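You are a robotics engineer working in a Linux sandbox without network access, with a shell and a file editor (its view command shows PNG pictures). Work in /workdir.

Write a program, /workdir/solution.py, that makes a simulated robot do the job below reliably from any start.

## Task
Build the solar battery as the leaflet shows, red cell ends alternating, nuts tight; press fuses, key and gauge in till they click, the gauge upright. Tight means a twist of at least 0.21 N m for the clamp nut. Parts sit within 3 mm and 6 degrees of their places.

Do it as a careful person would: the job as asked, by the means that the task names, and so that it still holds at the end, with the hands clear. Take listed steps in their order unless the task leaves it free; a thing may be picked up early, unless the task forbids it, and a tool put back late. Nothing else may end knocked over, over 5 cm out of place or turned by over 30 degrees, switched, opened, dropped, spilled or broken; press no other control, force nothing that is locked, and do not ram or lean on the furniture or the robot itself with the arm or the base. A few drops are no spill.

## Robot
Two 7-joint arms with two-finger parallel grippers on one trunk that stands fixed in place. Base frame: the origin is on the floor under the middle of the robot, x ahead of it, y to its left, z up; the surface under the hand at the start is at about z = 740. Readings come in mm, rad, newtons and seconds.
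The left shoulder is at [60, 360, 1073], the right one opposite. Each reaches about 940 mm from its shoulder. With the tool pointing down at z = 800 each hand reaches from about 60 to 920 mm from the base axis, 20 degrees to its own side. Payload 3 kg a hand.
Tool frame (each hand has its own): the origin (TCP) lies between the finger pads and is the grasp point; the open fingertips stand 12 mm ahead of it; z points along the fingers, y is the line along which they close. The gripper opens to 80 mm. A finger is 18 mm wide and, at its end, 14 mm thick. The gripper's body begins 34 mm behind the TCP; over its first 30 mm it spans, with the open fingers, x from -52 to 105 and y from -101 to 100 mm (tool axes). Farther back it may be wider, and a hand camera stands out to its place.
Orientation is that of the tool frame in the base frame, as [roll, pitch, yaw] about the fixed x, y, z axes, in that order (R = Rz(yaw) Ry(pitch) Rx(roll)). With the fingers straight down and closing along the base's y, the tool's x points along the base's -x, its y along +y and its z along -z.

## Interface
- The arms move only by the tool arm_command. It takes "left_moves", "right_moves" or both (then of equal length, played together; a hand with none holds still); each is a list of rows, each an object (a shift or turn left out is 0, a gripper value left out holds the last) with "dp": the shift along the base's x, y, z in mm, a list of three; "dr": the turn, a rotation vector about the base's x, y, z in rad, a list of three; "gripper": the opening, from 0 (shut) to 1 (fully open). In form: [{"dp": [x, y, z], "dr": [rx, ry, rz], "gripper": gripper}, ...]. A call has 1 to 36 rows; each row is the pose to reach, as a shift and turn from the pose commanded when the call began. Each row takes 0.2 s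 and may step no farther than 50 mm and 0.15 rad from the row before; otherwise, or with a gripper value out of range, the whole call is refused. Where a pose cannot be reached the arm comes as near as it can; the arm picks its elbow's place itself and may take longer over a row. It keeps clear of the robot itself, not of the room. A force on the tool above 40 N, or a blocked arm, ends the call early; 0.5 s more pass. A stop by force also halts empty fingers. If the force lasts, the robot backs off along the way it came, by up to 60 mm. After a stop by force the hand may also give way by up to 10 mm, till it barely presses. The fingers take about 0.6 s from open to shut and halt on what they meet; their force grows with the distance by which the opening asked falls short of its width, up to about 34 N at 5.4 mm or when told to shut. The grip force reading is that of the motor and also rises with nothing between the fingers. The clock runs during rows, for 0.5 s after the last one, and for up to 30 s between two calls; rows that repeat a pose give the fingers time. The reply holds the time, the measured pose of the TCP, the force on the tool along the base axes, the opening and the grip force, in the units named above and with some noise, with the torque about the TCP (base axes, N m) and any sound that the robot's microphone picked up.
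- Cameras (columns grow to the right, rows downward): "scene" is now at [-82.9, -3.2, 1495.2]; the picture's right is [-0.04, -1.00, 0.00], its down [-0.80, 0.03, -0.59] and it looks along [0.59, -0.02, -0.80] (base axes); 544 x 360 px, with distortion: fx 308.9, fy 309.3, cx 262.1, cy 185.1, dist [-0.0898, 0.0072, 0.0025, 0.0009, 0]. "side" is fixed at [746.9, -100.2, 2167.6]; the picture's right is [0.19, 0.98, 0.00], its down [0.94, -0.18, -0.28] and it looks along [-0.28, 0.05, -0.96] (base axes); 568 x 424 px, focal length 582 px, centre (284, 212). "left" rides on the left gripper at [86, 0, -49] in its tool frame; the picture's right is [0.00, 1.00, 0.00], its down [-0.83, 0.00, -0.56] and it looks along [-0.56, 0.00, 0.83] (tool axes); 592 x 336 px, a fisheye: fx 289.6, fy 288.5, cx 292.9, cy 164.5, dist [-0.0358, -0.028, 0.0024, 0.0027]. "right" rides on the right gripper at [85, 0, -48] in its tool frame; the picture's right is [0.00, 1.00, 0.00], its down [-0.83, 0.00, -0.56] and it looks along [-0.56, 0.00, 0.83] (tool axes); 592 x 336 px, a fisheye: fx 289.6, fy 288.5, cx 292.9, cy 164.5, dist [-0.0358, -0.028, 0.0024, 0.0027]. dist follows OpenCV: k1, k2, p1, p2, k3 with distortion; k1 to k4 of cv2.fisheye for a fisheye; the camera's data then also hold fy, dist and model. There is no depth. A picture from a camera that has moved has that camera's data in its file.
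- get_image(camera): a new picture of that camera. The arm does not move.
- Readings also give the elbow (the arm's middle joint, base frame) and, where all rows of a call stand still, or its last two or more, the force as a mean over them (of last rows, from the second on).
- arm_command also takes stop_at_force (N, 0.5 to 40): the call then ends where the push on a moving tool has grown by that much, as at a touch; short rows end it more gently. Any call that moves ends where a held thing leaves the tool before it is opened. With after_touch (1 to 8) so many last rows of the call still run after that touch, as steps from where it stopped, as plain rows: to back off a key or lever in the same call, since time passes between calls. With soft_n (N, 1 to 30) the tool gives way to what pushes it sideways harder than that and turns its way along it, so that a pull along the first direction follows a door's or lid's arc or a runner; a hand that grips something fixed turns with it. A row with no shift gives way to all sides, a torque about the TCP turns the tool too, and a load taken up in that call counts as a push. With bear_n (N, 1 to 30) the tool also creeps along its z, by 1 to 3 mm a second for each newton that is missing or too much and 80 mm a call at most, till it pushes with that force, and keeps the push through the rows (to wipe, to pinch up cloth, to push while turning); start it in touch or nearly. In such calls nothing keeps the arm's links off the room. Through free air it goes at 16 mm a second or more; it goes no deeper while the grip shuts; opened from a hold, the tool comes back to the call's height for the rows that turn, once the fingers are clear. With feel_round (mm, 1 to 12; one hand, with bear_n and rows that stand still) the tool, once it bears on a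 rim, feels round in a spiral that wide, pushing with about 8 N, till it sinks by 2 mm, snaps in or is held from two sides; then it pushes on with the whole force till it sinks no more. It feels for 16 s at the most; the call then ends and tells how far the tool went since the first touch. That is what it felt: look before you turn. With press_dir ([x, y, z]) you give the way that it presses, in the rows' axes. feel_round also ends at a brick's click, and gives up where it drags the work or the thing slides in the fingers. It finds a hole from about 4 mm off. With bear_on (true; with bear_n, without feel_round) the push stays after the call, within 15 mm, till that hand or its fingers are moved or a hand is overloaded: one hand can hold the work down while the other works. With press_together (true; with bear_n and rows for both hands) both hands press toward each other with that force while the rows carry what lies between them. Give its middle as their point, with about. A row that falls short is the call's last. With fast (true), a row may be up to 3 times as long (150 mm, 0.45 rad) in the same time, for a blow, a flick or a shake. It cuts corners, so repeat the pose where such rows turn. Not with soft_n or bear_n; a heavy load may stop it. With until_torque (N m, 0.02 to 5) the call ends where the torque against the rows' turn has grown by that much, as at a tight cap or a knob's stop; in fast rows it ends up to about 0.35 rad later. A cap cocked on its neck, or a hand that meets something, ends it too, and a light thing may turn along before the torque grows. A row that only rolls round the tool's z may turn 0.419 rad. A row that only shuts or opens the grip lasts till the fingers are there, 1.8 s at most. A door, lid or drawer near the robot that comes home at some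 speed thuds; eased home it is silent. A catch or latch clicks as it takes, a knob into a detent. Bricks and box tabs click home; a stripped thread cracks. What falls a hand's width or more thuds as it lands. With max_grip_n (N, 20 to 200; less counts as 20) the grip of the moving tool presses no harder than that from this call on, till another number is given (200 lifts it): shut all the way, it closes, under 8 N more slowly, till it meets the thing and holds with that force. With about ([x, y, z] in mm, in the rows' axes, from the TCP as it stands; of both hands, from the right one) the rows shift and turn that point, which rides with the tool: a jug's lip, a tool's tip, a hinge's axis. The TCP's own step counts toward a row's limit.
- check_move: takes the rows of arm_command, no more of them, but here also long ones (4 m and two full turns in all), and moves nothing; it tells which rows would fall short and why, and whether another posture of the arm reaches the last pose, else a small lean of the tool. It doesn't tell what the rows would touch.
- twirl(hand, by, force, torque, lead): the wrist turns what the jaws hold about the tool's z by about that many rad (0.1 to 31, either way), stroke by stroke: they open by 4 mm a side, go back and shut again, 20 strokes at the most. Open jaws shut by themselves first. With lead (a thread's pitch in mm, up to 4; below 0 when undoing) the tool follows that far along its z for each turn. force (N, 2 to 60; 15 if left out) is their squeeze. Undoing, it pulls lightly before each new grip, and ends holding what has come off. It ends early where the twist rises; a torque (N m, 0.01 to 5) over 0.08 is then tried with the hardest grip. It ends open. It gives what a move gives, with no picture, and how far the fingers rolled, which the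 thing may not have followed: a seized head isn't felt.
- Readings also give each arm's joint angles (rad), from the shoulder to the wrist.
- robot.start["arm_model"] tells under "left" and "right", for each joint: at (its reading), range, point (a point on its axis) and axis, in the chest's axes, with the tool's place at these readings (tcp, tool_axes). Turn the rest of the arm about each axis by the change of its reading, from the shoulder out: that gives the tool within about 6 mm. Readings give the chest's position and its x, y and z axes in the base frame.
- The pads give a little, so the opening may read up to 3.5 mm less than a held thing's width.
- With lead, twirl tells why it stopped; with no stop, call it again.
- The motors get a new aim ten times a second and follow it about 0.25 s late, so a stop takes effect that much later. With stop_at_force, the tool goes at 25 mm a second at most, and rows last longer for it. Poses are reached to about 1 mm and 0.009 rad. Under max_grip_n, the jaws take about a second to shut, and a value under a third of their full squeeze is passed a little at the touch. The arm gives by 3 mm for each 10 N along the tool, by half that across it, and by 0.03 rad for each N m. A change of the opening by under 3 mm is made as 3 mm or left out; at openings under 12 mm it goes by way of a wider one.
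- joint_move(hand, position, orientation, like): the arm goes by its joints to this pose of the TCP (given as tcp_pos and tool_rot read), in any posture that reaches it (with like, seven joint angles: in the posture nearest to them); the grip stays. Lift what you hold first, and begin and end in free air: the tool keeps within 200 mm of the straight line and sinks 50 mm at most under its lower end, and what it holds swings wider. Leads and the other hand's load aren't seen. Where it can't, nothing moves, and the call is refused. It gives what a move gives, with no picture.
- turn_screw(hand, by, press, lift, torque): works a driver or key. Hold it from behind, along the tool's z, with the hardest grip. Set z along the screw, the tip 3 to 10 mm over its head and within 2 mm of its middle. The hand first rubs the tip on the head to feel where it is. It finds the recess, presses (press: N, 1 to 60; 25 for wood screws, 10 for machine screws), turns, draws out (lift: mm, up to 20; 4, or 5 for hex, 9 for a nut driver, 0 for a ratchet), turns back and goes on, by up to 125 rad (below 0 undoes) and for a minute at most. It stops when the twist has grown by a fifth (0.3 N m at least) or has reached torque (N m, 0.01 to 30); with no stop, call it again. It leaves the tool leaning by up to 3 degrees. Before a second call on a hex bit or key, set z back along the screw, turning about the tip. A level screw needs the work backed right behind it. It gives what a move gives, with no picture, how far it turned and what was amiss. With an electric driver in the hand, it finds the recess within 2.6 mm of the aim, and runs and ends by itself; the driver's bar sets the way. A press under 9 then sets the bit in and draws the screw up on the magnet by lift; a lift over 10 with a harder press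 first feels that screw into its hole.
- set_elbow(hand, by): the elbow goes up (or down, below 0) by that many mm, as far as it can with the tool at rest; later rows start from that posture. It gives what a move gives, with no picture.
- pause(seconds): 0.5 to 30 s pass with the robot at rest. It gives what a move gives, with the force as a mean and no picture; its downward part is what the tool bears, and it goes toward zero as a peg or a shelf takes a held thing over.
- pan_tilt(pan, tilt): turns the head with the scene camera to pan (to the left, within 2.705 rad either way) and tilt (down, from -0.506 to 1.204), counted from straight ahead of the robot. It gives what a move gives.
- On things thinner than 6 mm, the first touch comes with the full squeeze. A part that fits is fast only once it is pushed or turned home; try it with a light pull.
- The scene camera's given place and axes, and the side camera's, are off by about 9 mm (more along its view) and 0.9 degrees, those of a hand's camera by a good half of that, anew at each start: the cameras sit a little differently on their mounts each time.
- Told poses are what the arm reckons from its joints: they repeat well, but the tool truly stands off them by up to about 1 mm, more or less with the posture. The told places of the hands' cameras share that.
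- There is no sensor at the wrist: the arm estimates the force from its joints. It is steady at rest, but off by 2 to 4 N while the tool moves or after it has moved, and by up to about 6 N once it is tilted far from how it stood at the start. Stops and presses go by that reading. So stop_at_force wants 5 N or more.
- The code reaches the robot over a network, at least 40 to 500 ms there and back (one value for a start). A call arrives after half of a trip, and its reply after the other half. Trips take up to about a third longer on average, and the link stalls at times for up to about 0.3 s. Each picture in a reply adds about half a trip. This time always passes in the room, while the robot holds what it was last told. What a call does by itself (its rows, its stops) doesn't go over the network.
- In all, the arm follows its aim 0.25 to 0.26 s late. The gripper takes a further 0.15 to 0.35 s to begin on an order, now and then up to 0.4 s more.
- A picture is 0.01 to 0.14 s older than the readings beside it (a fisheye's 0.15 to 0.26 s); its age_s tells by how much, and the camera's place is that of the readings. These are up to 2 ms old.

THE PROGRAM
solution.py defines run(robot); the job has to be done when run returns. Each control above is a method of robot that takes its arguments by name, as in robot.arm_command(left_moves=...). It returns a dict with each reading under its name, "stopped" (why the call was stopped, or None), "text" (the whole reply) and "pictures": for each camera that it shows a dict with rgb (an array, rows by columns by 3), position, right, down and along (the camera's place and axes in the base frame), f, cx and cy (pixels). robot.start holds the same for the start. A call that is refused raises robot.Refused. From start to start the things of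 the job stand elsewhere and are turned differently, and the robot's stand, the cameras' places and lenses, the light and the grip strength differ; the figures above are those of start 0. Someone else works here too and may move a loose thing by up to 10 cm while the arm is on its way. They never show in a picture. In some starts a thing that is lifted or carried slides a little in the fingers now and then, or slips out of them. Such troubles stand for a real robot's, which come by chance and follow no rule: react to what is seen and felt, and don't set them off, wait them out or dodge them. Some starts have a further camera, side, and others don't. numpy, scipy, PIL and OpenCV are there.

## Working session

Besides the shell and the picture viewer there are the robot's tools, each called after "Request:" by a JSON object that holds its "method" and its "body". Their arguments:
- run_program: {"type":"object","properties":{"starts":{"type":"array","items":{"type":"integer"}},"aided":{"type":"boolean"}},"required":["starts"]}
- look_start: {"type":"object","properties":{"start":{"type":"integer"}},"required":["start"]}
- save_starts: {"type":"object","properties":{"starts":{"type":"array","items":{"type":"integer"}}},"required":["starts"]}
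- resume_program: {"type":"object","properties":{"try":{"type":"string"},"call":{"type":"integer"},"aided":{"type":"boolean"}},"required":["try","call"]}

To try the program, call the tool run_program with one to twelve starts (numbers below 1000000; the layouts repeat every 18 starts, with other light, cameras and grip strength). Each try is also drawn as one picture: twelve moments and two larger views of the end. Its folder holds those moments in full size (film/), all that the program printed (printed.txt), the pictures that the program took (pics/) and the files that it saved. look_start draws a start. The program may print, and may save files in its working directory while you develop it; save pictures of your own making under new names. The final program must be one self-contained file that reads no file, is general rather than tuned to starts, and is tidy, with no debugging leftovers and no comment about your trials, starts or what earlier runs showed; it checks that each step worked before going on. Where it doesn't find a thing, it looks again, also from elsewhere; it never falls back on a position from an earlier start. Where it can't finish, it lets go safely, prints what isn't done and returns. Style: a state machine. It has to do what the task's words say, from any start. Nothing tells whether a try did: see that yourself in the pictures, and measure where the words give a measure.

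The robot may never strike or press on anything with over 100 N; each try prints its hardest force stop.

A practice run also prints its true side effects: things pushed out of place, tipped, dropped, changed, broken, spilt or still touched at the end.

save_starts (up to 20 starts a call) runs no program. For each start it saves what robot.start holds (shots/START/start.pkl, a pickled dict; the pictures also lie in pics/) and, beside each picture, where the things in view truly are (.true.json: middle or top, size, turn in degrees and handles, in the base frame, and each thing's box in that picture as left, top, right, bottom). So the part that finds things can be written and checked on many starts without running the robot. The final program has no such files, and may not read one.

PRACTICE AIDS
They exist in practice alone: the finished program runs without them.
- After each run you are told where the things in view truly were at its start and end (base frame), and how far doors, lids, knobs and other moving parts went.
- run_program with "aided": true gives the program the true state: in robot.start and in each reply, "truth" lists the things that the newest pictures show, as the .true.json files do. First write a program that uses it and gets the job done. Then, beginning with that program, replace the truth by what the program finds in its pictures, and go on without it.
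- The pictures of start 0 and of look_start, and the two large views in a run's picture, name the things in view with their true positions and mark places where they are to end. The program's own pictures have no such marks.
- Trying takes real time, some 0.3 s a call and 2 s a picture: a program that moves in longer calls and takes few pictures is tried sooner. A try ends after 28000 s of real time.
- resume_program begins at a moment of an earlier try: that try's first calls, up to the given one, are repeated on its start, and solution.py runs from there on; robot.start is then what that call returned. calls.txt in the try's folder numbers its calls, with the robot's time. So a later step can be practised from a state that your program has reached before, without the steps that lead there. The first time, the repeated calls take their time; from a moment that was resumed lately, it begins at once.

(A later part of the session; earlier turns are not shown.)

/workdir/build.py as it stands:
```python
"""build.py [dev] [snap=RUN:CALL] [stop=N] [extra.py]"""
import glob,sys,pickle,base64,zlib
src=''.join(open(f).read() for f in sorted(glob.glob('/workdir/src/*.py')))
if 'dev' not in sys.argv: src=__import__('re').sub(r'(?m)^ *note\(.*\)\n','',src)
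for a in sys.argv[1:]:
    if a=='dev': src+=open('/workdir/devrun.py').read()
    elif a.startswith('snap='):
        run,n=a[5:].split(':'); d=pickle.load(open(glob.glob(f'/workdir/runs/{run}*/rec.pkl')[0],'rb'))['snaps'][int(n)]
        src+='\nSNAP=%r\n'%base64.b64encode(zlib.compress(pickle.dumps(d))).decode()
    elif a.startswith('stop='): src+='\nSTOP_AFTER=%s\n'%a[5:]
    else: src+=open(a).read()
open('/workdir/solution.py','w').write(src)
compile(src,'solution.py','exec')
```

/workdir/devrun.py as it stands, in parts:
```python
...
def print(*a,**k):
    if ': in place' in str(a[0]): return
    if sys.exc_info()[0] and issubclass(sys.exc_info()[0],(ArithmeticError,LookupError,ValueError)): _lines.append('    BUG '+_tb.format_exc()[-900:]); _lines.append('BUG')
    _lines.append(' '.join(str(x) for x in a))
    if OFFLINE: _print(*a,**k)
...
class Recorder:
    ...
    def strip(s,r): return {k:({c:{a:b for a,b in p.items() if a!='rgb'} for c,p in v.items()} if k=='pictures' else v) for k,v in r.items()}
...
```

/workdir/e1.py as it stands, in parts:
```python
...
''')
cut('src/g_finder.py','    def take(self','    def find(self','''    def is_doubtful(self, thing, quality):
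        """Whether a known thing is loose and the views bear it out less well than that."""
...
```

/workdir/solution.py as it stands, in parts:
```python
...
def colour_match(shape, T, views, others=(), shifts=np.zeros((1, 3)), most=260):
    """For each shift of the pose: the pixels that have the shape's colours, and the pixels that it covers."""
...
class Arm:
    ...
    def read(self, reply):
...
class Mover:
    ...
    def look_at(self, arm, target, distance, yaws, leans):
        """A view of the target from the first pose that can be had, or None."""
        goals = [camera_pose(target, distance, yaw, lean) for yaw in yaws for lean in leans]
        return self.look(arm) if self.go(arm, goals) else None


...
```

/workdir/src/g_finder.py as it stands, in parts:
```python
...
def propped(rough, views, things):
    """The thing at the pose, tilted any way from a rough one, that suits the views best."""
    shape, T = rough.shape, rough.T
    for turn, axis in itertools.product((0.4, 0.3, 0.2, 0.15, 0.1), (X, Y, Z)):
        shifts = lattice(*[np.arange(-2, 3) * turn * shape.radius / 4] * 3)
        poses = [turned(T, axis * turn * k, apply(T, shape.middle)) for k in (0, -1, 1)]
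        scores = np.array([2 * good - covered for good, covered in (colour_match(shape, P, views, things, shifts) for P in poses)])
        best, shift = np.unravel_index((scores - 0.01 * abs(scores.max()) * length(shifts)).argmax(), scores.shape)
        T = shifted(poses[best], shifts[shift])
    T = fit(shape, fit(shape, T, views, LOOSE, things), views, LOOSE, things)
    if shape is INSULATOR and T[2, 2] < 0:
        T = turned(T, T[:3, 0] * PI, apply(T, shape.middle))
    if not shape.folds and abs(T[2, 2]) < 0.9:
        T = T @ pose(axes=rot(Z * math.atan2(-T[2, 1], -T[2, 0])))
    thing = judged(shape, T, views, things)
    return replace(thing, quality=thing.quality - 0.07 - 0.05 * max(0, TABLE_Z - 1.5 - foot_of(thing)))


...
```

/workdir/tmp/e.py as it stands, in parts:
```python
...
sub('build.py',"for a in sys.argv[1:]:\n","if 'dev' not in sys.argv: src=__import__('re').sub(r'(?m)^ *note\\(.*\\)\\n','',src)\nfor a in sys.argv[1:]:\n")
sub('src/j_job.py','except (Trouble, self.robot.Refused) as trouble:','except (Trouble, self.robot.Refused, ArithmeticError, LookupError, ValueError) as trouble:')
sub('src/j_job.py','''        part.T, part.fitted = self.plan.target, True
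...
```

```bash
cd /workdir && sed -n 1760,2294p solution.py
```

```text
    """Poses on the table for the part, lying as it does now: the roomiest and nearest first."""
    grid = lattice(CHART_X, CHART_Y, [TABLE_Z])
    room = ndimage.distance_transform_edt(on_table.reshape(len(CHART_X), -1)).ravel() * CHART_STEP - 10
    for thing in things:
        outline = cKDTree(apply(thing.T, thinned(thing.shape.hull, 1500))[:, :2])
        keep_off = 60 if thing.shape is CASE else 30 * (top_of(thing) > TABLE_Z + 45)
        room = np.minimum(room, outline.query(grid[:, :2], distance_upper_bound=160)[0] - keep_off)
    room = room.reshape(len(CHART_X), -1)
    spots, places = lattice(np.arange(260, 760, 20), np.arange(-600, 700, 20)), []
    effort = length(spots - part.middle[:2]) / 30 + length(spots - [450, 0]) / 25
    for turn in np.arange(-3, 5) * PI / 4 - wrap(4 * heading(part.T)) / 4 * part.upright:
        T = resting(part.shape, rot(Z * turn) @ part.T[:3, :3], np.zeros(3), TABLE_Z)
        cells = (spots[:, None] + apply(T, thinned(part.shape.hull, 80))[:, :2] - grid[0, :2]) / CHART_STEP
        least = ndimage.map_coordinates(room, np.moveaxis(cells, -1, 0), order=1).min(1)
        merit = np.where(least > 8, np.minimum(least, 45) - effort - abs(turn), -np.inf)
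        while merit.max() > -np.inf:
            places.append((merit.max(), shifted(T, [*spots[merit.argmax()], 0])))
            merit[length(spots - spots[merit.argmax()]) < 70] = -np.inf
    return [T for _, T in sorted(places, key=lambda place: -place[0])[:count]]


def next_plan(arms, things, step, case, on_table, caution):
    """The plan for the step, or else one that moves a part aside to make it possible; None if neither."""
    loose = [thing for thing in things if thing.shape.grips and not thing.fitted]
    targets = [case.T @ step.place @ twin for twin in step.twins()]

    def planner(*without, more=()):
        return Planner(arms, [thing for thing in things if thing not in without] + list(more), step.setbacks, caution)

    def freeing(part, blockers, wanted=lambda T: True):
        """Moves the part aside, or else the nearest of the things that may be in its way."""
        plan = planner(part).aside(part, on_table, wanted)
        near = sorted((thing for thing in blockers if thing is not part),
                      key=lambda thing: things_gap(thing, part) + length(thing.middle - part.middle))
        if not plan and not planner(part).ease(part):
            for k, blocker in enumerate(near[:4]):
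                if planner(part, *near[:k + 1]).ease(part):
                    return freeing(blocker, near)
        return plan

    ghost = Thing(step.shape, targets[0])
    on_place = [thing for thing in loose
                if any(things_gap(thing, Thing(step.shape, shifted(ghost.T, Z * up))) < 0 for up in (0, 10, 20, 40))]
    if on_place and max(on_place, key=top_of).shape is not step.shape:
        return freeing(max(on_place, key=top_of), loose)
    for later in loose:
        if later.shape is not step.shape and length(later.middle - ghost.middle) < later.shape.radius + 170:
            ease = planner(*loose, more=[ghost]).ease(later)
            if ease < 2 and ease < planner(*loose).ease(later) and (plan := freeing(later, loose)):
                return plan

    def onward(own, part):
        """A hand-over gives a quarter turn, and a gauge has to show its dial before it is taken to its place."""
        if part.upside_down or (part.shape is GAUGE and not part.upright):
            return own.turning(part, on_table)
        return own.plan(part, targets)

    parts = [max(on_place, key=top_of)] if on_place else [thing for thing in loose if thing.shape is step.shape]
    plans = [plan for part in parts if (plan := onward(planner(part), part))]
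    if plans:
        return min(plans, key=lambda plan: plan.cost)
    for part in parts:
        own = planner(part)
        if plan := freeing(part, loose, lambda T: onward(own, Thing(part.shape, T))):
            return plan
    near = sorted((thing for thing in loose if length(thing.middle - ghost.middle) < 170), key=top_of, reverse=True)
    if any(onward(planner(part, *near), part) for part in parts):
        for blocker in near:
            if plan := freeing(blocker, loose, lambda T: length((T - ghost.T)[:2, 3]) > 190):
                return plan
    return next(filter(None, (freeing(part, loose) for part in parts)), None)


# ---------------------------------------------------------------- the job

SURVEY_SPOTS = [(-200, 400), (-40, 400), (130, 400), (130, 140), (-40, 140), (-200, 140)]
CASE_VIEWS = [(290, 0.9, 0.55), (290, 0.0, 0.7), (270, -1.2, 0.35), (250, -2.5, 0.2)]
HEAD_TURNS = [(0.0, 0.9), (0.0, 1.1), (0.3, 0.9), (-0.3, 0.9), (0.0, 0.7)]
NEAR = Leeway((6, 6, 2), (0.01, 0.01, 0.15))
UNSTEADY = Leeway((4, 4, 4), (0.05, 0.05, 0.05))
SIGHTED = Leeway((4, 4, 2), (0.004, 0.004, 0.03))
HALF_TURN = pose(axes=rot(Z * PI))
MOST_TROUBLES, MOST_PLANS = 8, 20
ENDINGS = {"rest": "in place", "click": "in place and clicked", "screw": "in place and tight"}
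SEATED_TWIST, LAST_TURN = 0.25, 0.26


class Job(Mover):
    """The state machine. Each state is a method that returns the next one.

    views are those of the work in hand. lost are the things that have to be looked for, as they were last known.
    case_checked tells whether the case has been looked for since a part was last taken up or let go.
    rounds counts how often each arm has looked over the table.
    """

    def __init__(self, robot):
        super().__init__(robot)
        self.steps, self.views, self.lost = leaflet_steps(), [], []
        self.step = self.steps[0]
        self.plan = self.on_table = None
        self.case_checked, self.rounds = False, Counter()

    def run(self, state):
        """Goes from state to state. Whatever fails in one, a move or a reckoning, leads to recovery."""
        while state:
            try:
                state = state()
            except (Trouble, self.robot.Refused, ArithmeticError, LookupError, ValueError) as trouble:
                print(f"{self.step.shape.name}: {trouble}")
                self.step.troubles += 1
                beyond = self.step.troubles - MOST_TROUBLES
                state = self.recover if beyond < 3 else self.give_up if beyond == 3 else None
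        left = [step.shape.name for step in self.steps if not step.part]
        print("not done: " + ", ".join(left) if left else "the battery is built")

    # ------------------------------------------------------------ knowing where things are

    def find_case(self):
        picture = self.robot.start["pictures"]["scene"]
        if self.step.troubles:
            for arm in self.arms:
                self.park(arm, 250)
            pan, tilt = HEAD_TURNS[(self.step.troubles - 1) % len(HEAD_TURNS)]
            self.robot.pan_tilt(pan=pan, tilt=tilt)
            picture = self.robot.get_image(camera="scene")["pictures"]["scene"]
        T = find_case(View(picture, Lens()))
        if T is None:
            raise Trouble("the case is not to be seen")
        self.case = Thing(CASE, pose([*T[:2, 3], TABLE_Z], rot(Z * heading(T))))
        behind = Shape("room for the leaflet", [box(300, 600, (0, 4), "white")], step=10)
        self.things = [self.case, Thing(behind, self.case.T @ pose([225, 0, 130], LEAFLET.rests[0]))]
        return self.survey

    def look_over_table(self, arm):
        """Views of the table on the arm's side, from other sides each time."""
        yaws = np.roll([0, -0.5 * arm.side, 0.5 * arm.side], self.rounds[arm])
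        self.rounds[arm] += 1
        views = [self.look_at(arm, apply(self.case.T, [x, arm.side * y, 0]), 300, yaws, (0.15, 0.35, 0.55, 0.75))
                 for x, y in SURVEY_SPOTS]
        return [view for view in views if view]

    def survey(self):
        views = []
        for arm in self.arms:
            own = self.look_over_table(arm)
            own += [self.look_at(arm, apply(self.case.T, [-40, 0, 35]), distance, arm.side * yaw * np.array([1, 0.8, 0.6]),
                                 (lean, lean + 0.2, lean - 0.2)) for distance, yaw, lean in CASE_VIEWS]
            own = [view for view in own if view]
            self.case.T = calibrate_on_case(arm.lens, own[-7:])
            views += own
        self.case.T = fit(CASE, shifted(self.case.T, Z * (TABLE_Z - self.case.T[2, 3])), views, STANDING, reaches=(3, 2, 1.5))
        chart = Chart(views, [self.case, find_leaflet(views, self.case)])
        chart.find([PRESSURE_PLATE, FULL_RACK, BLOCK] + [CELL] * 4)
        chart.find([LINK] * 3 + [GAUGE, KEY, NUT, NUT, *FUSES.values()])
        chart.find(list(TERMINALS.values()))
        self.things, self.on_table = chart.things, chart.on_table & ~chart.clutter()
        for thing in list(self.things):
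            if thing.shape is FULL_RACK:
                thing.shape = RACK
                self.things += [Thing(INSULATOR, thing.T @ pose([0, y, RACK_FLOOR])) for y in RACK_Y]
        self.discover(views)
        self.look_again(views, self.missing)
        return self.choose

    def look_again(self, views, is_amiss):
        for arm in self.arms:
            if is_amiss():
                views += self.look_over_table(arm)
                self.discover(views)

    def missing(self):
        wanted = Counter([RACK, BLOCK] + [step.shape for step in self.steps])
        return list((wanted - Counter(thing.shape for thing in self.things)).elements())

    def discover(self, views):
        """Adds the missing things that the views show, however they lie, and those that these have pushed away."""
        for _ in range(2):
            wanted, step = self.missing(), self.step
            if not (views and wanted):
                break
            chart = Chart(views, self.things, self.on_table)
            chart.find([shape for shape in wanted if not shape.grips])
            guesses = [Thing(step.shape, self.case.T @ step.place @ turn, fitted=True) for turn in (np.eye(4), HALF_TURN)]
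            chart.find_again([shape for shape in wanted if shape.grips], self.lost + guesses)
            pushed = [thing for thing in self.things if thing not in chart.things]
            self.things = [thing if thing in self.things else replace(thing, fitted=False) for thing in chart.things]
            self.lost = [thing for thing in self.lost + pushed if thing.shape in self.missing()]
            if not pushed:
                break
        for thing in (thing for thing in self.things if not thing.fixed):
            others = self.around(thing)
            thing.T = oriented(thing, best_views(views, apply(thing.T, thing.shape.high * Z), others, 4), others)

    def lose(self, thing):
        self.things.remove(thing)
        self.lost.append(thing)

    def look_round(self, spot, arm):
        """Views of a spot from three sides."""
        turn = (0.0, 0.5, -0.5)[self.step.troubles % 3]
        views = [self.look_at(arm, spot, 270, yaw + turn + np.array([0, 0.4, -0.4]), (0.45, 0.25, 0.05)) for yaw in (-1.3, 0, 1.3)]
        return [view for view in views if view]

    def search(self):
        views = []
        for thing in self.lost:
            if thing in self.lost:
                level = level_at(thing.middle, self.around())
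                spot = np.r_[thing.middle[:2], min(thing.middle[2], level + thing.shape.radius)]
                views += self.look_round(spot, min(self.arms, key=lambda arm: abs(length((spot - arm.pivots[0])[:2]) - 480)))
                if self.case_in_view(views)[1]:
                    self.refit_case(views)
                self.discover(views)
        self.look_again(views, lambda: self.lost or self.step.shape in self.missing())
        if self.step.shape in self.missing():
            raise Trouble("it is nowhere to be seen")
        self.lost = []
        return self.choose

    def refit_case(self, views):
        """Finds in the views where the case stands now. What is fitted to it has gone along."""
        fitted = [thing for thing in self.things if thing.fitted]
        loose, found = self.around(self.case, *fitted), []
        for guess in [self.case, *Chart(views, loose, self.on_table).standing(CASE, 1)] if views else ():
            others = loose + [Thing(thing.shape, guess.T @ inv(self.case.T) @ thing.T) for thing in fitted]
            found.append(judged(CASE, fit(CASE, guess.T, views, STANDING, others), views, others))
        best = max(found, key=lambda case: case.quality, default=self.case)
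        if best.quality > 0.5:
            move = best.T @ inv(self.case.T)
            for thing in [self.case, *fitted]:
                thing.T = move @ thing.T

    def follow_case(self):
        """Looks at the case and the step's place from farther off and from several sides."""
        arm, place = self.plan.holds[-1].arm, inv(self.case.T) @ self.plan.target
        views = self.look_round((self.case.middle + self.plan.target[:3, 3]) / 2, arm)
        self.refit_case(views)
        self.plan.target, self.views, self.case_checked = self.case.T @ place, self.views + views, True
        return self.carry if arm.held else self.check

    def sighted(self, part, leeway, least=0.5):
        """Fits the part to the views. Tells whether the newest ones bear it out."""
        others, found = self.around(part), []
        for turn in (0, -0.16, 0.16):
            T = fit(part.shape, turned(part.T, Z * turn, part.middle), self.views, leeway, others, (6, 5, 4, 3, 2, 2, 1.5))
            found.append((judged(part.shape, T, self.views[-2:], others).quality - 0.2 * abs(turn), T))
        quality, T = max(found, key=lambda candidate: candidate[0])
        shown = len(edge_points(self.views[-1], part.shape, T, others)[0]) > 30
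        if quality < least or (shown and judged(part.shape, T, self.views[-1:], others).quality < 0.7 * least):
            return False
        part.T = dial_upward(T, self.views, others) if part.shape is GAUGE and part in self.around() and part.upright else T
        return True

    def sight(self, arm, part, leeway, least=0.5):
        """Takes another view of a part before the hand goes on to it, and sees that its neighbours are where they were."""
        self.views.append(self.look(arm))
        gone = [] if self.step.troubles > 1 else [
            thing for thing in self.around(part) if not thing.fixed and length(thing.middle - arm.T[:3, 3]) < 280
            and is_gone(thing, self.views[-1], self.around(thing))]
        for thing in gone:
            self.lose(thing)
        if gone or not self.sighted(part, leeway, least):
            raise Trouble(f"the {(gone or [part])[0].shape.name} is not where it was")

    def watch(self, arm):
        """Looks how the part sits in the hand. Returns the view."""
        part, view = arm.held, self.look(arm)
        if arm.has_lost():
            raise Trouble(f"the {part.shape.name} has slipped out of the hand")
        part.T = in_fingers(part, arm.T, view)
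        arm.in_hand = inv(arm.T) @ part.T
        return view

    def case_in_view(self, views):
        """The case's pose as the views show it, and whether they fail to bear that out."""
        others = [thing for thing in self.things if thing is not self.case]
        frame = fit(CASE, self.case.T, views, SIGHTED, others, (5, 4, 3, 2, 2, 1.5))
        match, count = edge_match(CASE, frame, views, others)
        return frame, match < 0.36 and count > 120

    def seat(self):
        """The step's place, as the views show it."""
        frame = self.case_in_view(self.views)[0]
        seat = frame @ inv(self.case.T) @ self.plan.target
        if self.step.shape is LINK or self.step.shape in TERMINALS.values():
            posts = []
            for cell in (thing for thing in self.things if thing.shape is CELL):
                if abs(apply(inv(self.case.T), cell.middle)[1] - self.step.place[1, 3]) < 33:
                    T = fit(CELL, frame @ inv(self.case.T) @ cell.T, self.views, Leeway((1, 1, 1), (0.01, 0.01, 0.02)),
                            [thing for thing in self.things if thing is not cell], (4, 3, 2, 2, 1.5))
                    both = apply(T, [(x, 0, WASHER_TOP) for x in (-POST_X, POST_X)])
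                    posts.append(both[length(both - seat[:3, 3]).argmin()])
            seat = pose(np.mean(posts, 0), seat[:3, :3])
        return seat

    def at_place(self, shape, T):
        """Whether a thing of this shape and pose is the step's part, at or over its place."""
        return shape is self.step.shape and length((T - self.case.T @ self.step.place)[:2, 3]) < 4

    # ------------------------------------------------------------ taking a part

    def choose(self):
        todo = [step for step in self.steps if not step.part]
        if not todo or todo[0].troubles >= MOST_TROUBLES or todo[0].plans >= MOST_PLANS:
            return self.finish
        self.step, self.plan = todo[0], None
        if self.lost or self.step.shape in self.missing():
            return self.search
        for part in (thing for thing in self.things if thing.shape.grips):
            part.T = shifted(part.T, Z * max(0.0, TABLE_Z - foot_of(part)))
        self.step.plans += 1
        self.plan = next(filter(None, (next_plan(self.arms, self.things, self.step, self.case, self.on_table, caution)
                                       for caution in range(min(2 * self.step.bumps, 4), -1, -2))), None)
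        if not self.plan:
            self.lose(next(thing for thing in self.things if thing.shape is self.step.shape and not thing.fitted))
            raise Trouble("no hand can take it to its place")
        return self.approach

    def widest(self, arm, T, width, least=LEAST_PLAY):
        """How far the fingers can open round the plan's part where it has this width."""
        plays = [play for play in (9, 6, 4) if self.room_for(arm, T, width + 2 * play, self.plan.part) >= 1]
        return min(width + 2 * max([least, *plays]), FULL_OPENING)

    def approach(self):
        part, hold = self.plan.part, self.plan.holds[0]
        planned, self.views = part.T, []
        opening = self.widest(hold.arm, part.T @ hold.grip.T, hold.grip.width)
        if not self.go(hold.arm, [shifted(part.T @ hold.grip.T, Z * up) for up in (HOVER, 150, 190)], opening):
            raise Trouble(f"there is no way to the {part.shape.name}")
        self.sight(hold.arm, part, NEAR)
        part.T = oriented(part, self.views, self.around(part))
        off = pose_error(part.shape, part.T, planned)
        return self.grasp if length(off[:3]) < 6 and length(off[3:]) < 0.2 else self.choose

    def close_in(self, hold, part, leeway, lowest):
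        """Lets the open hand down round a part, looking at it on the way, and shuts the fingers."""
        arm, grip = hold.arm, hold.grip
        arm.line(shifted(part.T @ grip.T, Z * 40))
        self.sight(arm, part, leeway)
        goal = part.T @ grip.T
        goal[2, 3] = max(goal[2, 3], lowest)
        arm.line(shifted(goal, Z * 32))
        if arm.touch(goal, 8, 4.5):
            if arm.T[2, 3] > goal[2, 3] + 1.5:
                self.step.bumps += 1
                raise Trouble(f"the {arm.name} hand met something on its way to the {part.shape.name}")
            arm.line(shifted(goal, Z * 1.5))
        self.sight(arm, part, leeway, 0.3)
        arm.grip = grip
        arm.fingers(0)
        if arm.has_lost() or arm.opening > grip.width + 1.5:
            raise Trouble(f"the fingers did not close on the {part.shape.name}")
        arm.held, arm.in_hand = part, squared(inv(arm.T) @ part.T, grip)
        part.T, self.case_checked = arm.T @ arm.in_hand, False

    def grasp(self):
        part, hold = self.plan.part, self.plan.holds[0]
        level = max(TABLE_Z, foot_of(part))
        self.close_in(hold, part, NEAR, (part.T @ hold.grip.T)[2, 3] + level - foot_of(part) - 0.5)
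        if self.step.ending == "screw" and self.at_place(part.shape, part.T):
            return self.tighten
        self.watch(hold.arm)
        hold.arm.line(shifted(hold.arm.T, Z * HOVER), shift=25)
        return self.hand_over if len(self.plan.holds) > 1 else self.carry

    def hand_over(self):
        part, (first, second) = self.plan.part, self.plan.holds
        giver, taker, self.views = first.arm, second.arm, []
        if not self.go(giver, [self.plan.meeting @ inv(giver.in_hand)]):
            raise Trouble("there is no way to the meeting place")
        self.watch(giver)
        goal = part.T @ second.grip.T
        if not self.go(taker, [shifted(goal, Z * 90)], self.widest(taker, goal, second.grip.width, 5)):
            raise Trouble("there is no way to the meeting place")
        self.sight(taker, part, UNSTEADY)
        self.close_in(second, part, UNSTEADY, TABLE_Z)
        giver.let_go(first.grip.width + 10)
        giver.line(giver.T @ pose(-Z * 70), shift=20)
        self.watch(taker)
        self.park(giver, giver.side * self.case.T[1, 3] + 120)
        return self.carry

    # ------------------------------------------------------------ setting it down

    def carry(self):
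        arm, part = self.plan.holds[-1].arm, self.plan.part
        fitting = self.at_place(part.shape, self.plan.target)
        goal = shifted(self.plan.target @ inv(arm.in_hand), Z * self.step.entry * fitting)
        if not self.go(arm, [shifted(goal, Z * up) for up in (70, HOVER, 150)]):
            raise Trouble(f"there is no way to the place of the {part.shape.name}")
        self.views = [self.watch(arm)]
        if not fitting:
            return self.put_down
        in_doubt = self.step.troubles > 1 or self.case_in_view(self.views)[1]
        return self.follow_case if in_doubt and not self.case_checked else self.insert

    def put_down(self):
        arm, part = self.plan.holds[-1].arm, self.plan.part
        goal = self.plan.target @ inv(arm.in_hand)
        arm.line(shifted(goal, Z * 30), shift=25)
        if not arm.touch(shifted(goal, Z * 8), 6, 4.5):
            arm.touch(shifted(goal, -Z * 6), 6, 1.5)
        self.release(arm)
        part.T = shifted(self.plan.target, (part.T - self.plan.target)[:3, 3] * [1, 1, 0])
        if self.plan.holds[-1].grip.rough or self.step.troubles or not self.sighted(part, NEAR, 0.6):
            self.lose(part)
        return self.choose

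    def release(self, arm):
        """Lets go and rises, with a view from down there and one from above."""
        arm.held, self.case_checked = None, False
        arm.let_go(self.widest(arm, arm.T, arm.grip.width))
        self.views = [self.look(arm)]
        arm.line(shifted(arm.T, Z * 75), shift=20)
        self.views.append(self.look(arm))

    def insert(self):
        arm, step = self.plan.holds[-1].arm, self.step
        arm.line(shifted(self.seat() @ inv(arm.in_hand), Z * (step.entry + 18)), shift=25)
        self.views.append(self.watch(arm))
        goal, clicks = self.seat() @ inv(arm.in_hand), arm.clicks
        if clearance(goal, arm.opening, self.around()) < -2:
            raise Trouble("the hand has no room as the part sits in it now")

        def height():
            return arm.T[2, 3] - goal[2, 3]

        arm.line(shifted(goal, Z * (step.entry + 6)))
        arm.touch(shifted(goal, -Z * 8), 7, 2)
        if height() > step.entry - 4 and arm.clicks == clicks:
            arm.press(10, 3, feel_round=3 + min(step.troubles, 2))
            if height() > step.entry - 3 and arm.clicks == clicks:
                raise Trouble("it does not go in")
        if step.ending == "screw":
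            return self.tighten
        if step.ending == "click" or height() > 4:
            arm.press(28 if step.ending == "click" else 12)
        if step.ending == "click" and arm.clicks == clicks:
            raise Trouble("it does not click")
        in_doubt = step.ending == "rest" and height() > 4 or (step.shape is INSULATOR and arm.grip.width < 10)
        self.release(arm)
        return self.follow_case if in_doubt else self.check

    def tighten(self):
        """Runs the nut down till it has twice been felt to bear, and then gives it a last turn with the hardest grip."""
        arm, nut = self.plan.holds[-1].arm, self.plan.part
        centre = np.r_[arm.T[:2, 3], (self.plan.target @ inv(arm.in_hand))[2, 3] + 2.5]
        arm.held, nut.T, stops = None, self.plan.target, 0
        for _ in range(7):
            stops += arm.twirl(22, SEATED_TWIST)
            arm.line(pose(centre, rot(Z * yaw_and_tilt(arm.unwound(LAST_TURN + 0.3))[0]) @ DOWN))
            if stops == 2:
                arm.wring(LAST_TURN)
                self.release(arm)
                return self.check
        raise Trouble("it does not come tight")

    def fault(self):
        """What the views show to be wrong with the part that was just fitted, or None."""
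        shape, others, seat = self.step.shape, self.around(self.plan.part), self.seat()
        T = fit(shape, seat, self.views, Leeway((3, 3, 3), (0.05, 0.05, 0.05)), others)
        if shape is GAUGE:
            T = dial_upward(T, self.views, others)
        off, quality = pose_error(shape, T, seat), judged(shape, T, self.views, others).quality
        belied = any(covered > 1000 and good[0] < 0.45 * covered
                     for good, covered in (colour_match(shape, T, [view], others) for view in self.views if shape.radius > 40))
        if belied or quality < 0.42 or np.any(np.abs(off) > [3.5, 3.5, 3.5, 0.11, 0.11, 0.09]):
            return "it does not sit in its place"
        if shape.folds == 1 and judged(shape, T @ HALF_TURN, self.views, others).quality > quality:
            return "it is the wrong way round"
        return None

    def check(self):
        """A part that seems amiss gets a second look before it is taken out again."""
        if fault := self.fault():
            if not self.case_checked:
                return self.follow_case
            raise Trouble(fault)
        self.step.part = part = self.plan.part
        part.T, part.fitted = self.plan.target, True
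        print(f"{part.shape.name}: {ENDINGS[self.step.ending]}")
        return self.choose

    # ------------------------------------------------------------ when something went wrong

    def recover(self):
        """Frees the hands. A part that is still held is put down, any other one is looked for."""
        plan, self.plan = self.plan, None
        if plan:
            self.step.setbacks.update(hold.grip for hold in plan.holds)
        for arm in self.arms:
            if arm.grip and (not arm.held or arm.has_lost()):
                arm.let_go(max(arm.opening, arm.grip.width + 6))
        if plan and plan.part in self.around():
            self.lose(plan.part)
        for arm in sorted(self.arms, key=lambda arm: arm.T[2, 2]):
            self.draw_back(arm)
        for arm in self.arms:
            if arm.held:
                self.plan = Planner(self.arms, self.around(), Counter()).unload(arm, self.on_table, 2 * (self.step.troubles - 1))
                return self.carry
        return self.find_case if self.on_table is None else self.choose

    def draw_back(self, arm):
        """Takes the hand up out of tight places, or back if it lies level."""
        way = Z if arm.T[2, 2] < -0.7 else -arm.T[:3, 2]
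        tight = self.room_for(arm, arm.T, arm.opening) < FAR
        goal = self.cruising(arm, shifted(arm.unwound(0.15), 70 * way * tight), 0)
        if not np.allclose(goal, arm.T):
            arm.line(goal, shift=20)

    def give_up(self):
        """Sets down what is still held right where the hand is."""
        for arm in self.arms:
            if arm.held:
                arm.touch(shifted(arm.T, Z * (TABLE_Z - 5 - foot_of(arm.held))), 6, 5)
                arm.let_go(arm.grip.width + 8)
                arm.play(between(arm.T, shifted(arm.T, Z * 100), shift=20))
        return self.finish

    def finish(self):
        for arm in self.arms:
            self.park(arm, 100)


def squared(in_hand, grip):
    """A part's pose in the hand once the pads have turned it square and pushed it to the middle."""
    in_hand = turned(in_hand, swing(in_hand[:3, :3] @ grip.T[:3, 1], Y), apply(in_hand, grip.T[:3, 3]))
    return shifted(in_hand, -Y * apply(in_hand, grip.T[:3, 3])[1])


def run(robot):
    job = Job(robot)
    job.run(job.find_case)
```

```bash
cd /workdir && python3 - <<'E'
import re
def sub(f,a,b):
    s=open(f).read(); assert s.count(a)==1,(f,a,s.count(a)); open(f,'w').write(s.replace(a,b))
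sub('src/g_finder.py','''        scores = np.array([2 * good - covered for good, covered in (colour_match(shape, P, views, things, shifts) for P in poses)])
''','''        matches = [colour_match(shape, P, views, things, shifts) for P in poses]
        scores = np.array([2 * good - covered for good, covered in matches])
''')
sub('src/j_job.py','''        views = [self.look_at(arm, spot, 270, yaw + turn + np.array([0, 0.4, -0.4]), (0.45, 0.25, 0.05)) for yaw in (-1.3, 0, 1.3)]
''','''        views = [self.look_at(arm, spot, 270, yaw + turn + np.array([0, 0.4, -0.4]), (0.45, 0.25, 0.05))
                 for yaw in (-1.3, 0, 1.3)]
''')
import glob
fs=sorted(glob.glob('src/*.py'))
for i,f in enumerate(fs):
    s=open(f).read().strip('\n')+'\n'
    if i: s='\n\n'+s
    open(f,'w').write(s)
E
python3 build.py && python3 lint.py; export OMP_NUM_THREADS=1 OPENBLAS_NUM_THREADS=1; time python3 smoke.py 3 2>&1 | tail -20; python3 -m pyflakes solution.py 2>&1 | head
```

```text
once: []
undefined: set()
2297 lines; long: []
comments: []
blank runs [] hdr []
Traceback (most recent call last):
  File "/workdir/smoke.py", line 16, in <module>
    m=Mock(k,G); by={s.name:s for s in _ALL}
                                       ^^^^
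NameError: name '_ALL' is not defined
python3.13: No module named pyflakes
real	0m1.001s
user	0m0.836s
sys	0m0.088s
```

```bash
cd /workdir && cat smoke.py; cat devrun.py | head -40; cat dev.py | head -30
```

```text
"""runs the built solution on the kinematic mock, with the survey's result taken from tmp/things{k}.pkl"""
import sys,pickle,os,numpy as np
from mock import Mock
G={'__name__':'solution'}; import types; mod=types.ModuleType('solution'); sys.modules['solution']=mod; G=mod.__dict__
exec(compile(open('/workdir/solution.py').read(),'solution.py','exec'),G); G['OFFLINE']=True; globals().update({k:v for k,v in G.items() if not k.startswith('__')})
G['fit']=lambda shape,T,*a,**k:T
G['dial_upward']=lambda T,*a:T
G['note']=lambda *a:None
G['judged']=lambda s,T,*a:Thing(s,T,quality=0.9)
def _discover(j,views): j.things+=j.lost; j.lost=[]
Job.discover=_discover
G['edge_match']=lambda *a:(0.8,500)
G['is_gone']=lambda *a:False; G['oriented']=lambda t,*a:t.T
G['in_fingers']=lambda part,*a:part.T
for k in map(int,sys.argv[1:]):
    m=Mock(k,G); by={s.name:s for s in _ALL}
    def survey(j):
        th=[Thing(by[n],T) for n,T,q in pickle.load(open(f'tmp/things{k}.pkl','rb'))]; r=[t for t in th if t.shape is FULL_RACK][0]; r.shape=RACK
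        j.things=th+[Thing(INSULATOR,r.T@pose([0,y,RACK_FLOOR])) for y in RACK_Y]; j.case=th[0]; m.job=j
        g=lattice(CHART_X,CHART_Y); j.on_table=(g[:,0]>240)&(g[:,0]<950)&(g[:,1]>-600)&(g[:,1]<700)
        return j.choose
    Job.survey=survey
    if G['SNAP']:
        d=pickle.loads(G['_zl'].decompress(G['_b64'].b64decode(G['SNAP'])))
        for n,e in zip(('right','left'),d['arms']):
            a=m.arms[n]; a.T,a.joints=e['T'],e['joints']; m.state.update({n+'_tcp_pos':a.T[:3,3].tolist(),n+'_tool_rot':Rotation.from_matrix(a.T[:3,:3]).as_euler('xyz').tolist(),n+'_joint angles':a.joints.tolist(),n+'_grip_width':e['opening']})
        def rs(j,d,f=restore): f(j,d); m.job=j
        G['restore']=rs
    run(m); print('start',k,'calls',m.calls,'rows',m.rows)

# ================= development only =================
import sys, pickle as _pk, time as _tm, traceback as _tb, base64 as _b64, zlib as _zl
np.set_printoptions(precision=2,suppress=True,linewidth=170)
SNAP=None; STOP_AFTER=99; OFFLINE=False
_ALL=[FULL_RACK,CASE,BLOCK,RACK,LEAFLET,KEY,GAUGE,INSULATOR,CELL,LINK,PRESSURE_PLATE,NUT,*FUSES.values(),*TERMINALS.values()]
_print=print; _lines=[]
def print(*a,**k):
    if ': in place' in str(a[0]): return
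    if sys.exc_info()[0] and issubclass(sys.exc_info()[0],(ArithmeticError,LookupError,ValueError)): _lines.append('    BUG '+_tb.format_exc()[-900:]); _lines.append('BUG')
    _lines.append(' '.join(str(x) for x in a))
    if OFFLINE: _print(*a,**k)
def note(*a): print('   ',*[round(x,2) if isinstance(x,float) else x for x in a])
class Recorder:
    def __init__(s,robot,start=None,n=0):
        s._r=robot; s.start=dict(start or {},**robot.start); s.Refused=robot.Refused; s.n=s.n0=n; s.log=[('start',{},s.strip(s.start))]; s.snaps={}; s.events=[]
    def strip(s,r): return {k:({c:{a:b for a,b in p.items() if a!='rgb'} for c,p in v.items()} if k=='pictures' else v) for k,v in r.items()}
    def __getattr__(s,name):
        if name.startswith('_'): raise AttributeError(name)
        f=getattr(s._r,name)
        def call(**kw):
            s.n+=1
            r=f(**kw); s.log.append((name,kw,s.strip(r)))
            t=' | '.join(l for l in r.get('text','').split('\n') if l and not l.startswith(('time_s','left_','right_','chest','head pan','left joints','right joints','taken')))
            for a,b in (('the force on the tool changed by as much as was asked',''),('; the commanded pose now lies on the row\'s line, as far along as the tool got',''),('; the commanded pose is now the measured one',''),('tool went since the first touch','went')): t=t.replace(a,b)
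            t=__import__("re").sub(r"stops so far: \d+, the hardest at \d+ N( \| )?","",t)
            if t and not t.endswith('hand): '): print(f'      [{s.n}] {name}:',t[:300])
            return r
        return call
    def dump(s):
        if not OFFLINE: _pk.dump(dict(log=s.log,snaps=s.snaps,n0=s.n0,events=s.events),open('rec.pkl','wb'))
def snapshot(j):
    ix=lambda t:None if t is None or t not in j.things else j.things.index(t)
    return dict(n=j.robot.n,start={k:v for k,v in j.robot.start.items() if k!='pictures'},things=[(t.shape.name,t.T.copy(),t.fitted) for t in j.things],
      steps=[(ix(s.part),s.troubles) for s in j.steps],lost=[(t.shape.name,t.T.copy()) for t in j.lost],on_table=np.packbits(j.on_table),
      arms=[dict(mount=a.lens.mount,greens=list(a.lens.greens),ready=a.ready,T=a.T,joints=a.joints,opening=a.opening) for a in j.arms])
def restore(j,d):
    by={s.name:s for s in _ALL}
    j.things=[Thing(by[n],T,f) for n,T,f in d['things']]; j.case=j.things[0]; j.on_table=np.unpackbits(d['on_table'])[:len(CHART_X)*len(CHART_Y)]>0
    j.lost=[Thing(by[n],T) for n,T in d.get('lost',())]
import glob,pickle,sys,time
_src=''.join(open(f).read() for f in sorted(glob.glob('/workdir/src/*.py')))
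open('/workdir/tmp/_all.py','w').write(_src)
exec(compile(_src,'/workdir/tmp/_all.py','exec'))
from geo import mosaic,lab,grid
np.set_printoptions(precision=2,suppress=True,linewidth=170)
def draw(view,things,scale=2,others=(),crop=None,flip=True):
    im=cv2.resize(np.clip(view.image,0,255).astype(np.uint8),None,fx=scale,fy=scale,interpolation=cv2.INTER_CUBIC)
    allp=[]
    for t in things:
        P=apply(t.T,t.shape.contours(apply(inv(t.T),view.eye))[0])
        P=P[view.sees(P+0.5*unit(view.eye-P),[o for o in list(things)+list(others) if o is not t])]
        uv=(view.project(P)+0.5)*scale-0.5; allp.append(uv)
        for u,v in uv: cv2.circle(im,(int(round(u*4)),int(round(v*4))),3,(255,0,255),-1,cv2.LINE_AA,2)
    if crop is not None:
        c=((view.project(np.array(crop[0],float))+0.5)*scale).astype(int); r=crop[1]
        im=cv2.getRectSubPix(im,(2*r,2*r),(float(c[0]),float(c[1])))
    return np.ascontiguousarray(im[::-1,::-1]) if flip and view.fisheye else im
PAL=np.array([(0,90,0),(255,0,0),(255,130,0),(255,255,0),(160,255,60),(0,80,255),(190,140,100),(90,0,110),(128,128,128),(255,255,255),(0,255,255),(0,255,255)])
def classes(view):
    c=view.colours[:10]; return (PAL[c.argmax(0)]*(c.max(0)[...,None]/255)).astype(np.uint8)
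def tool_of(reply,name):
    return pose(reply[name+'_tcp_pos'],Rotation.from_euler('xyz',reply[name+'_tool_rot']).as_matrix()),reply[name+'_grip_width']
def load_views(run):
    """-> start, lenses, list of (camera, View, call no)"""
    L=pickle.load(open(f'runs/{run}/rec.pkl','rb'))
    lenses={k:Lens() for k in ('left','right','scene','side')}; hands={}; out=[]
    for n,(name,kw,r) in enumerate(L):
        for a in ('left','right'):
            if a+'_tcp_pos' in r: hands[a]=tool_of(r,a)
```

```bash
cd /workdir && export OMP_NUM_THREADS=1 OPENBLAS_NUM_THREADS=1; python3 build.py dev && (time python3 smoke.py 3 2>&1 | tail -5 | cut -c1-200); python3 build.py && python3 lint.py && python3 -c "
import importlib.util,sys
sp=importlib.util.spec_from_file_location('solution','solution.py'); m=importlib.util.module_from_spec(sp); sys.modules['solution']=m; sp.loader.exec_module(m); print('ok',m.run)"; grep -n "note(\|truth\|open(" solution.py; cp -r src old/src_run024; md5sum solution.py
```

```text
@505 insulating plate at [569. 145. 778.] right w58 p[ 0.  0. 68.] z[ 0.  0. -1.] to [569. 145. 747.] yaw 1.6 cpu 39
insulating plate: it does not sit in its place
not done: insulating plate, insulating plate, insulating plate, cell, cell, cell, cell, link, link, link, red terminal, black terminal, pressure plate, nut, nut
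calls 542 cpu 43 done 5 troubles [('insulating plate', 8)]
start 3 calls 342 rows 3092
once: []
undefined: set()
2297 lines; long: []
comments: []
blank runs [] hdr []
ok <function run at 0x7f7077c1b9c0>
7aaf00ba7a1c3cd02b1e59eb31d5dd19  solution.py
real	0m43.122s
user	0m42.359s
sys	0m0.311s
```

```bash
cd /workdir && export OMP_NUM_THREADS=1 OPENBLAS_NUM_THREADS=1; sed -i "s|^G\['in_fingers'\]=lambda part,\*a:part.T|&\nG['colour_match']=lambda *a,**k:(np.array([100.0]),100.0)|" smoke.py; python3 build.py dev && (python3 smoke.py 3 2>&1 | tail -3 | cut -c1-200); python3 build.py; md5sum solution.py
```

```text
the battery is built
calls 524 cpu 22 done 20 troubles []
start 3 calls 333 rows 2511
7aaf00ba7a1c3cd02b1e59eb31d5dd19  solution.py
```

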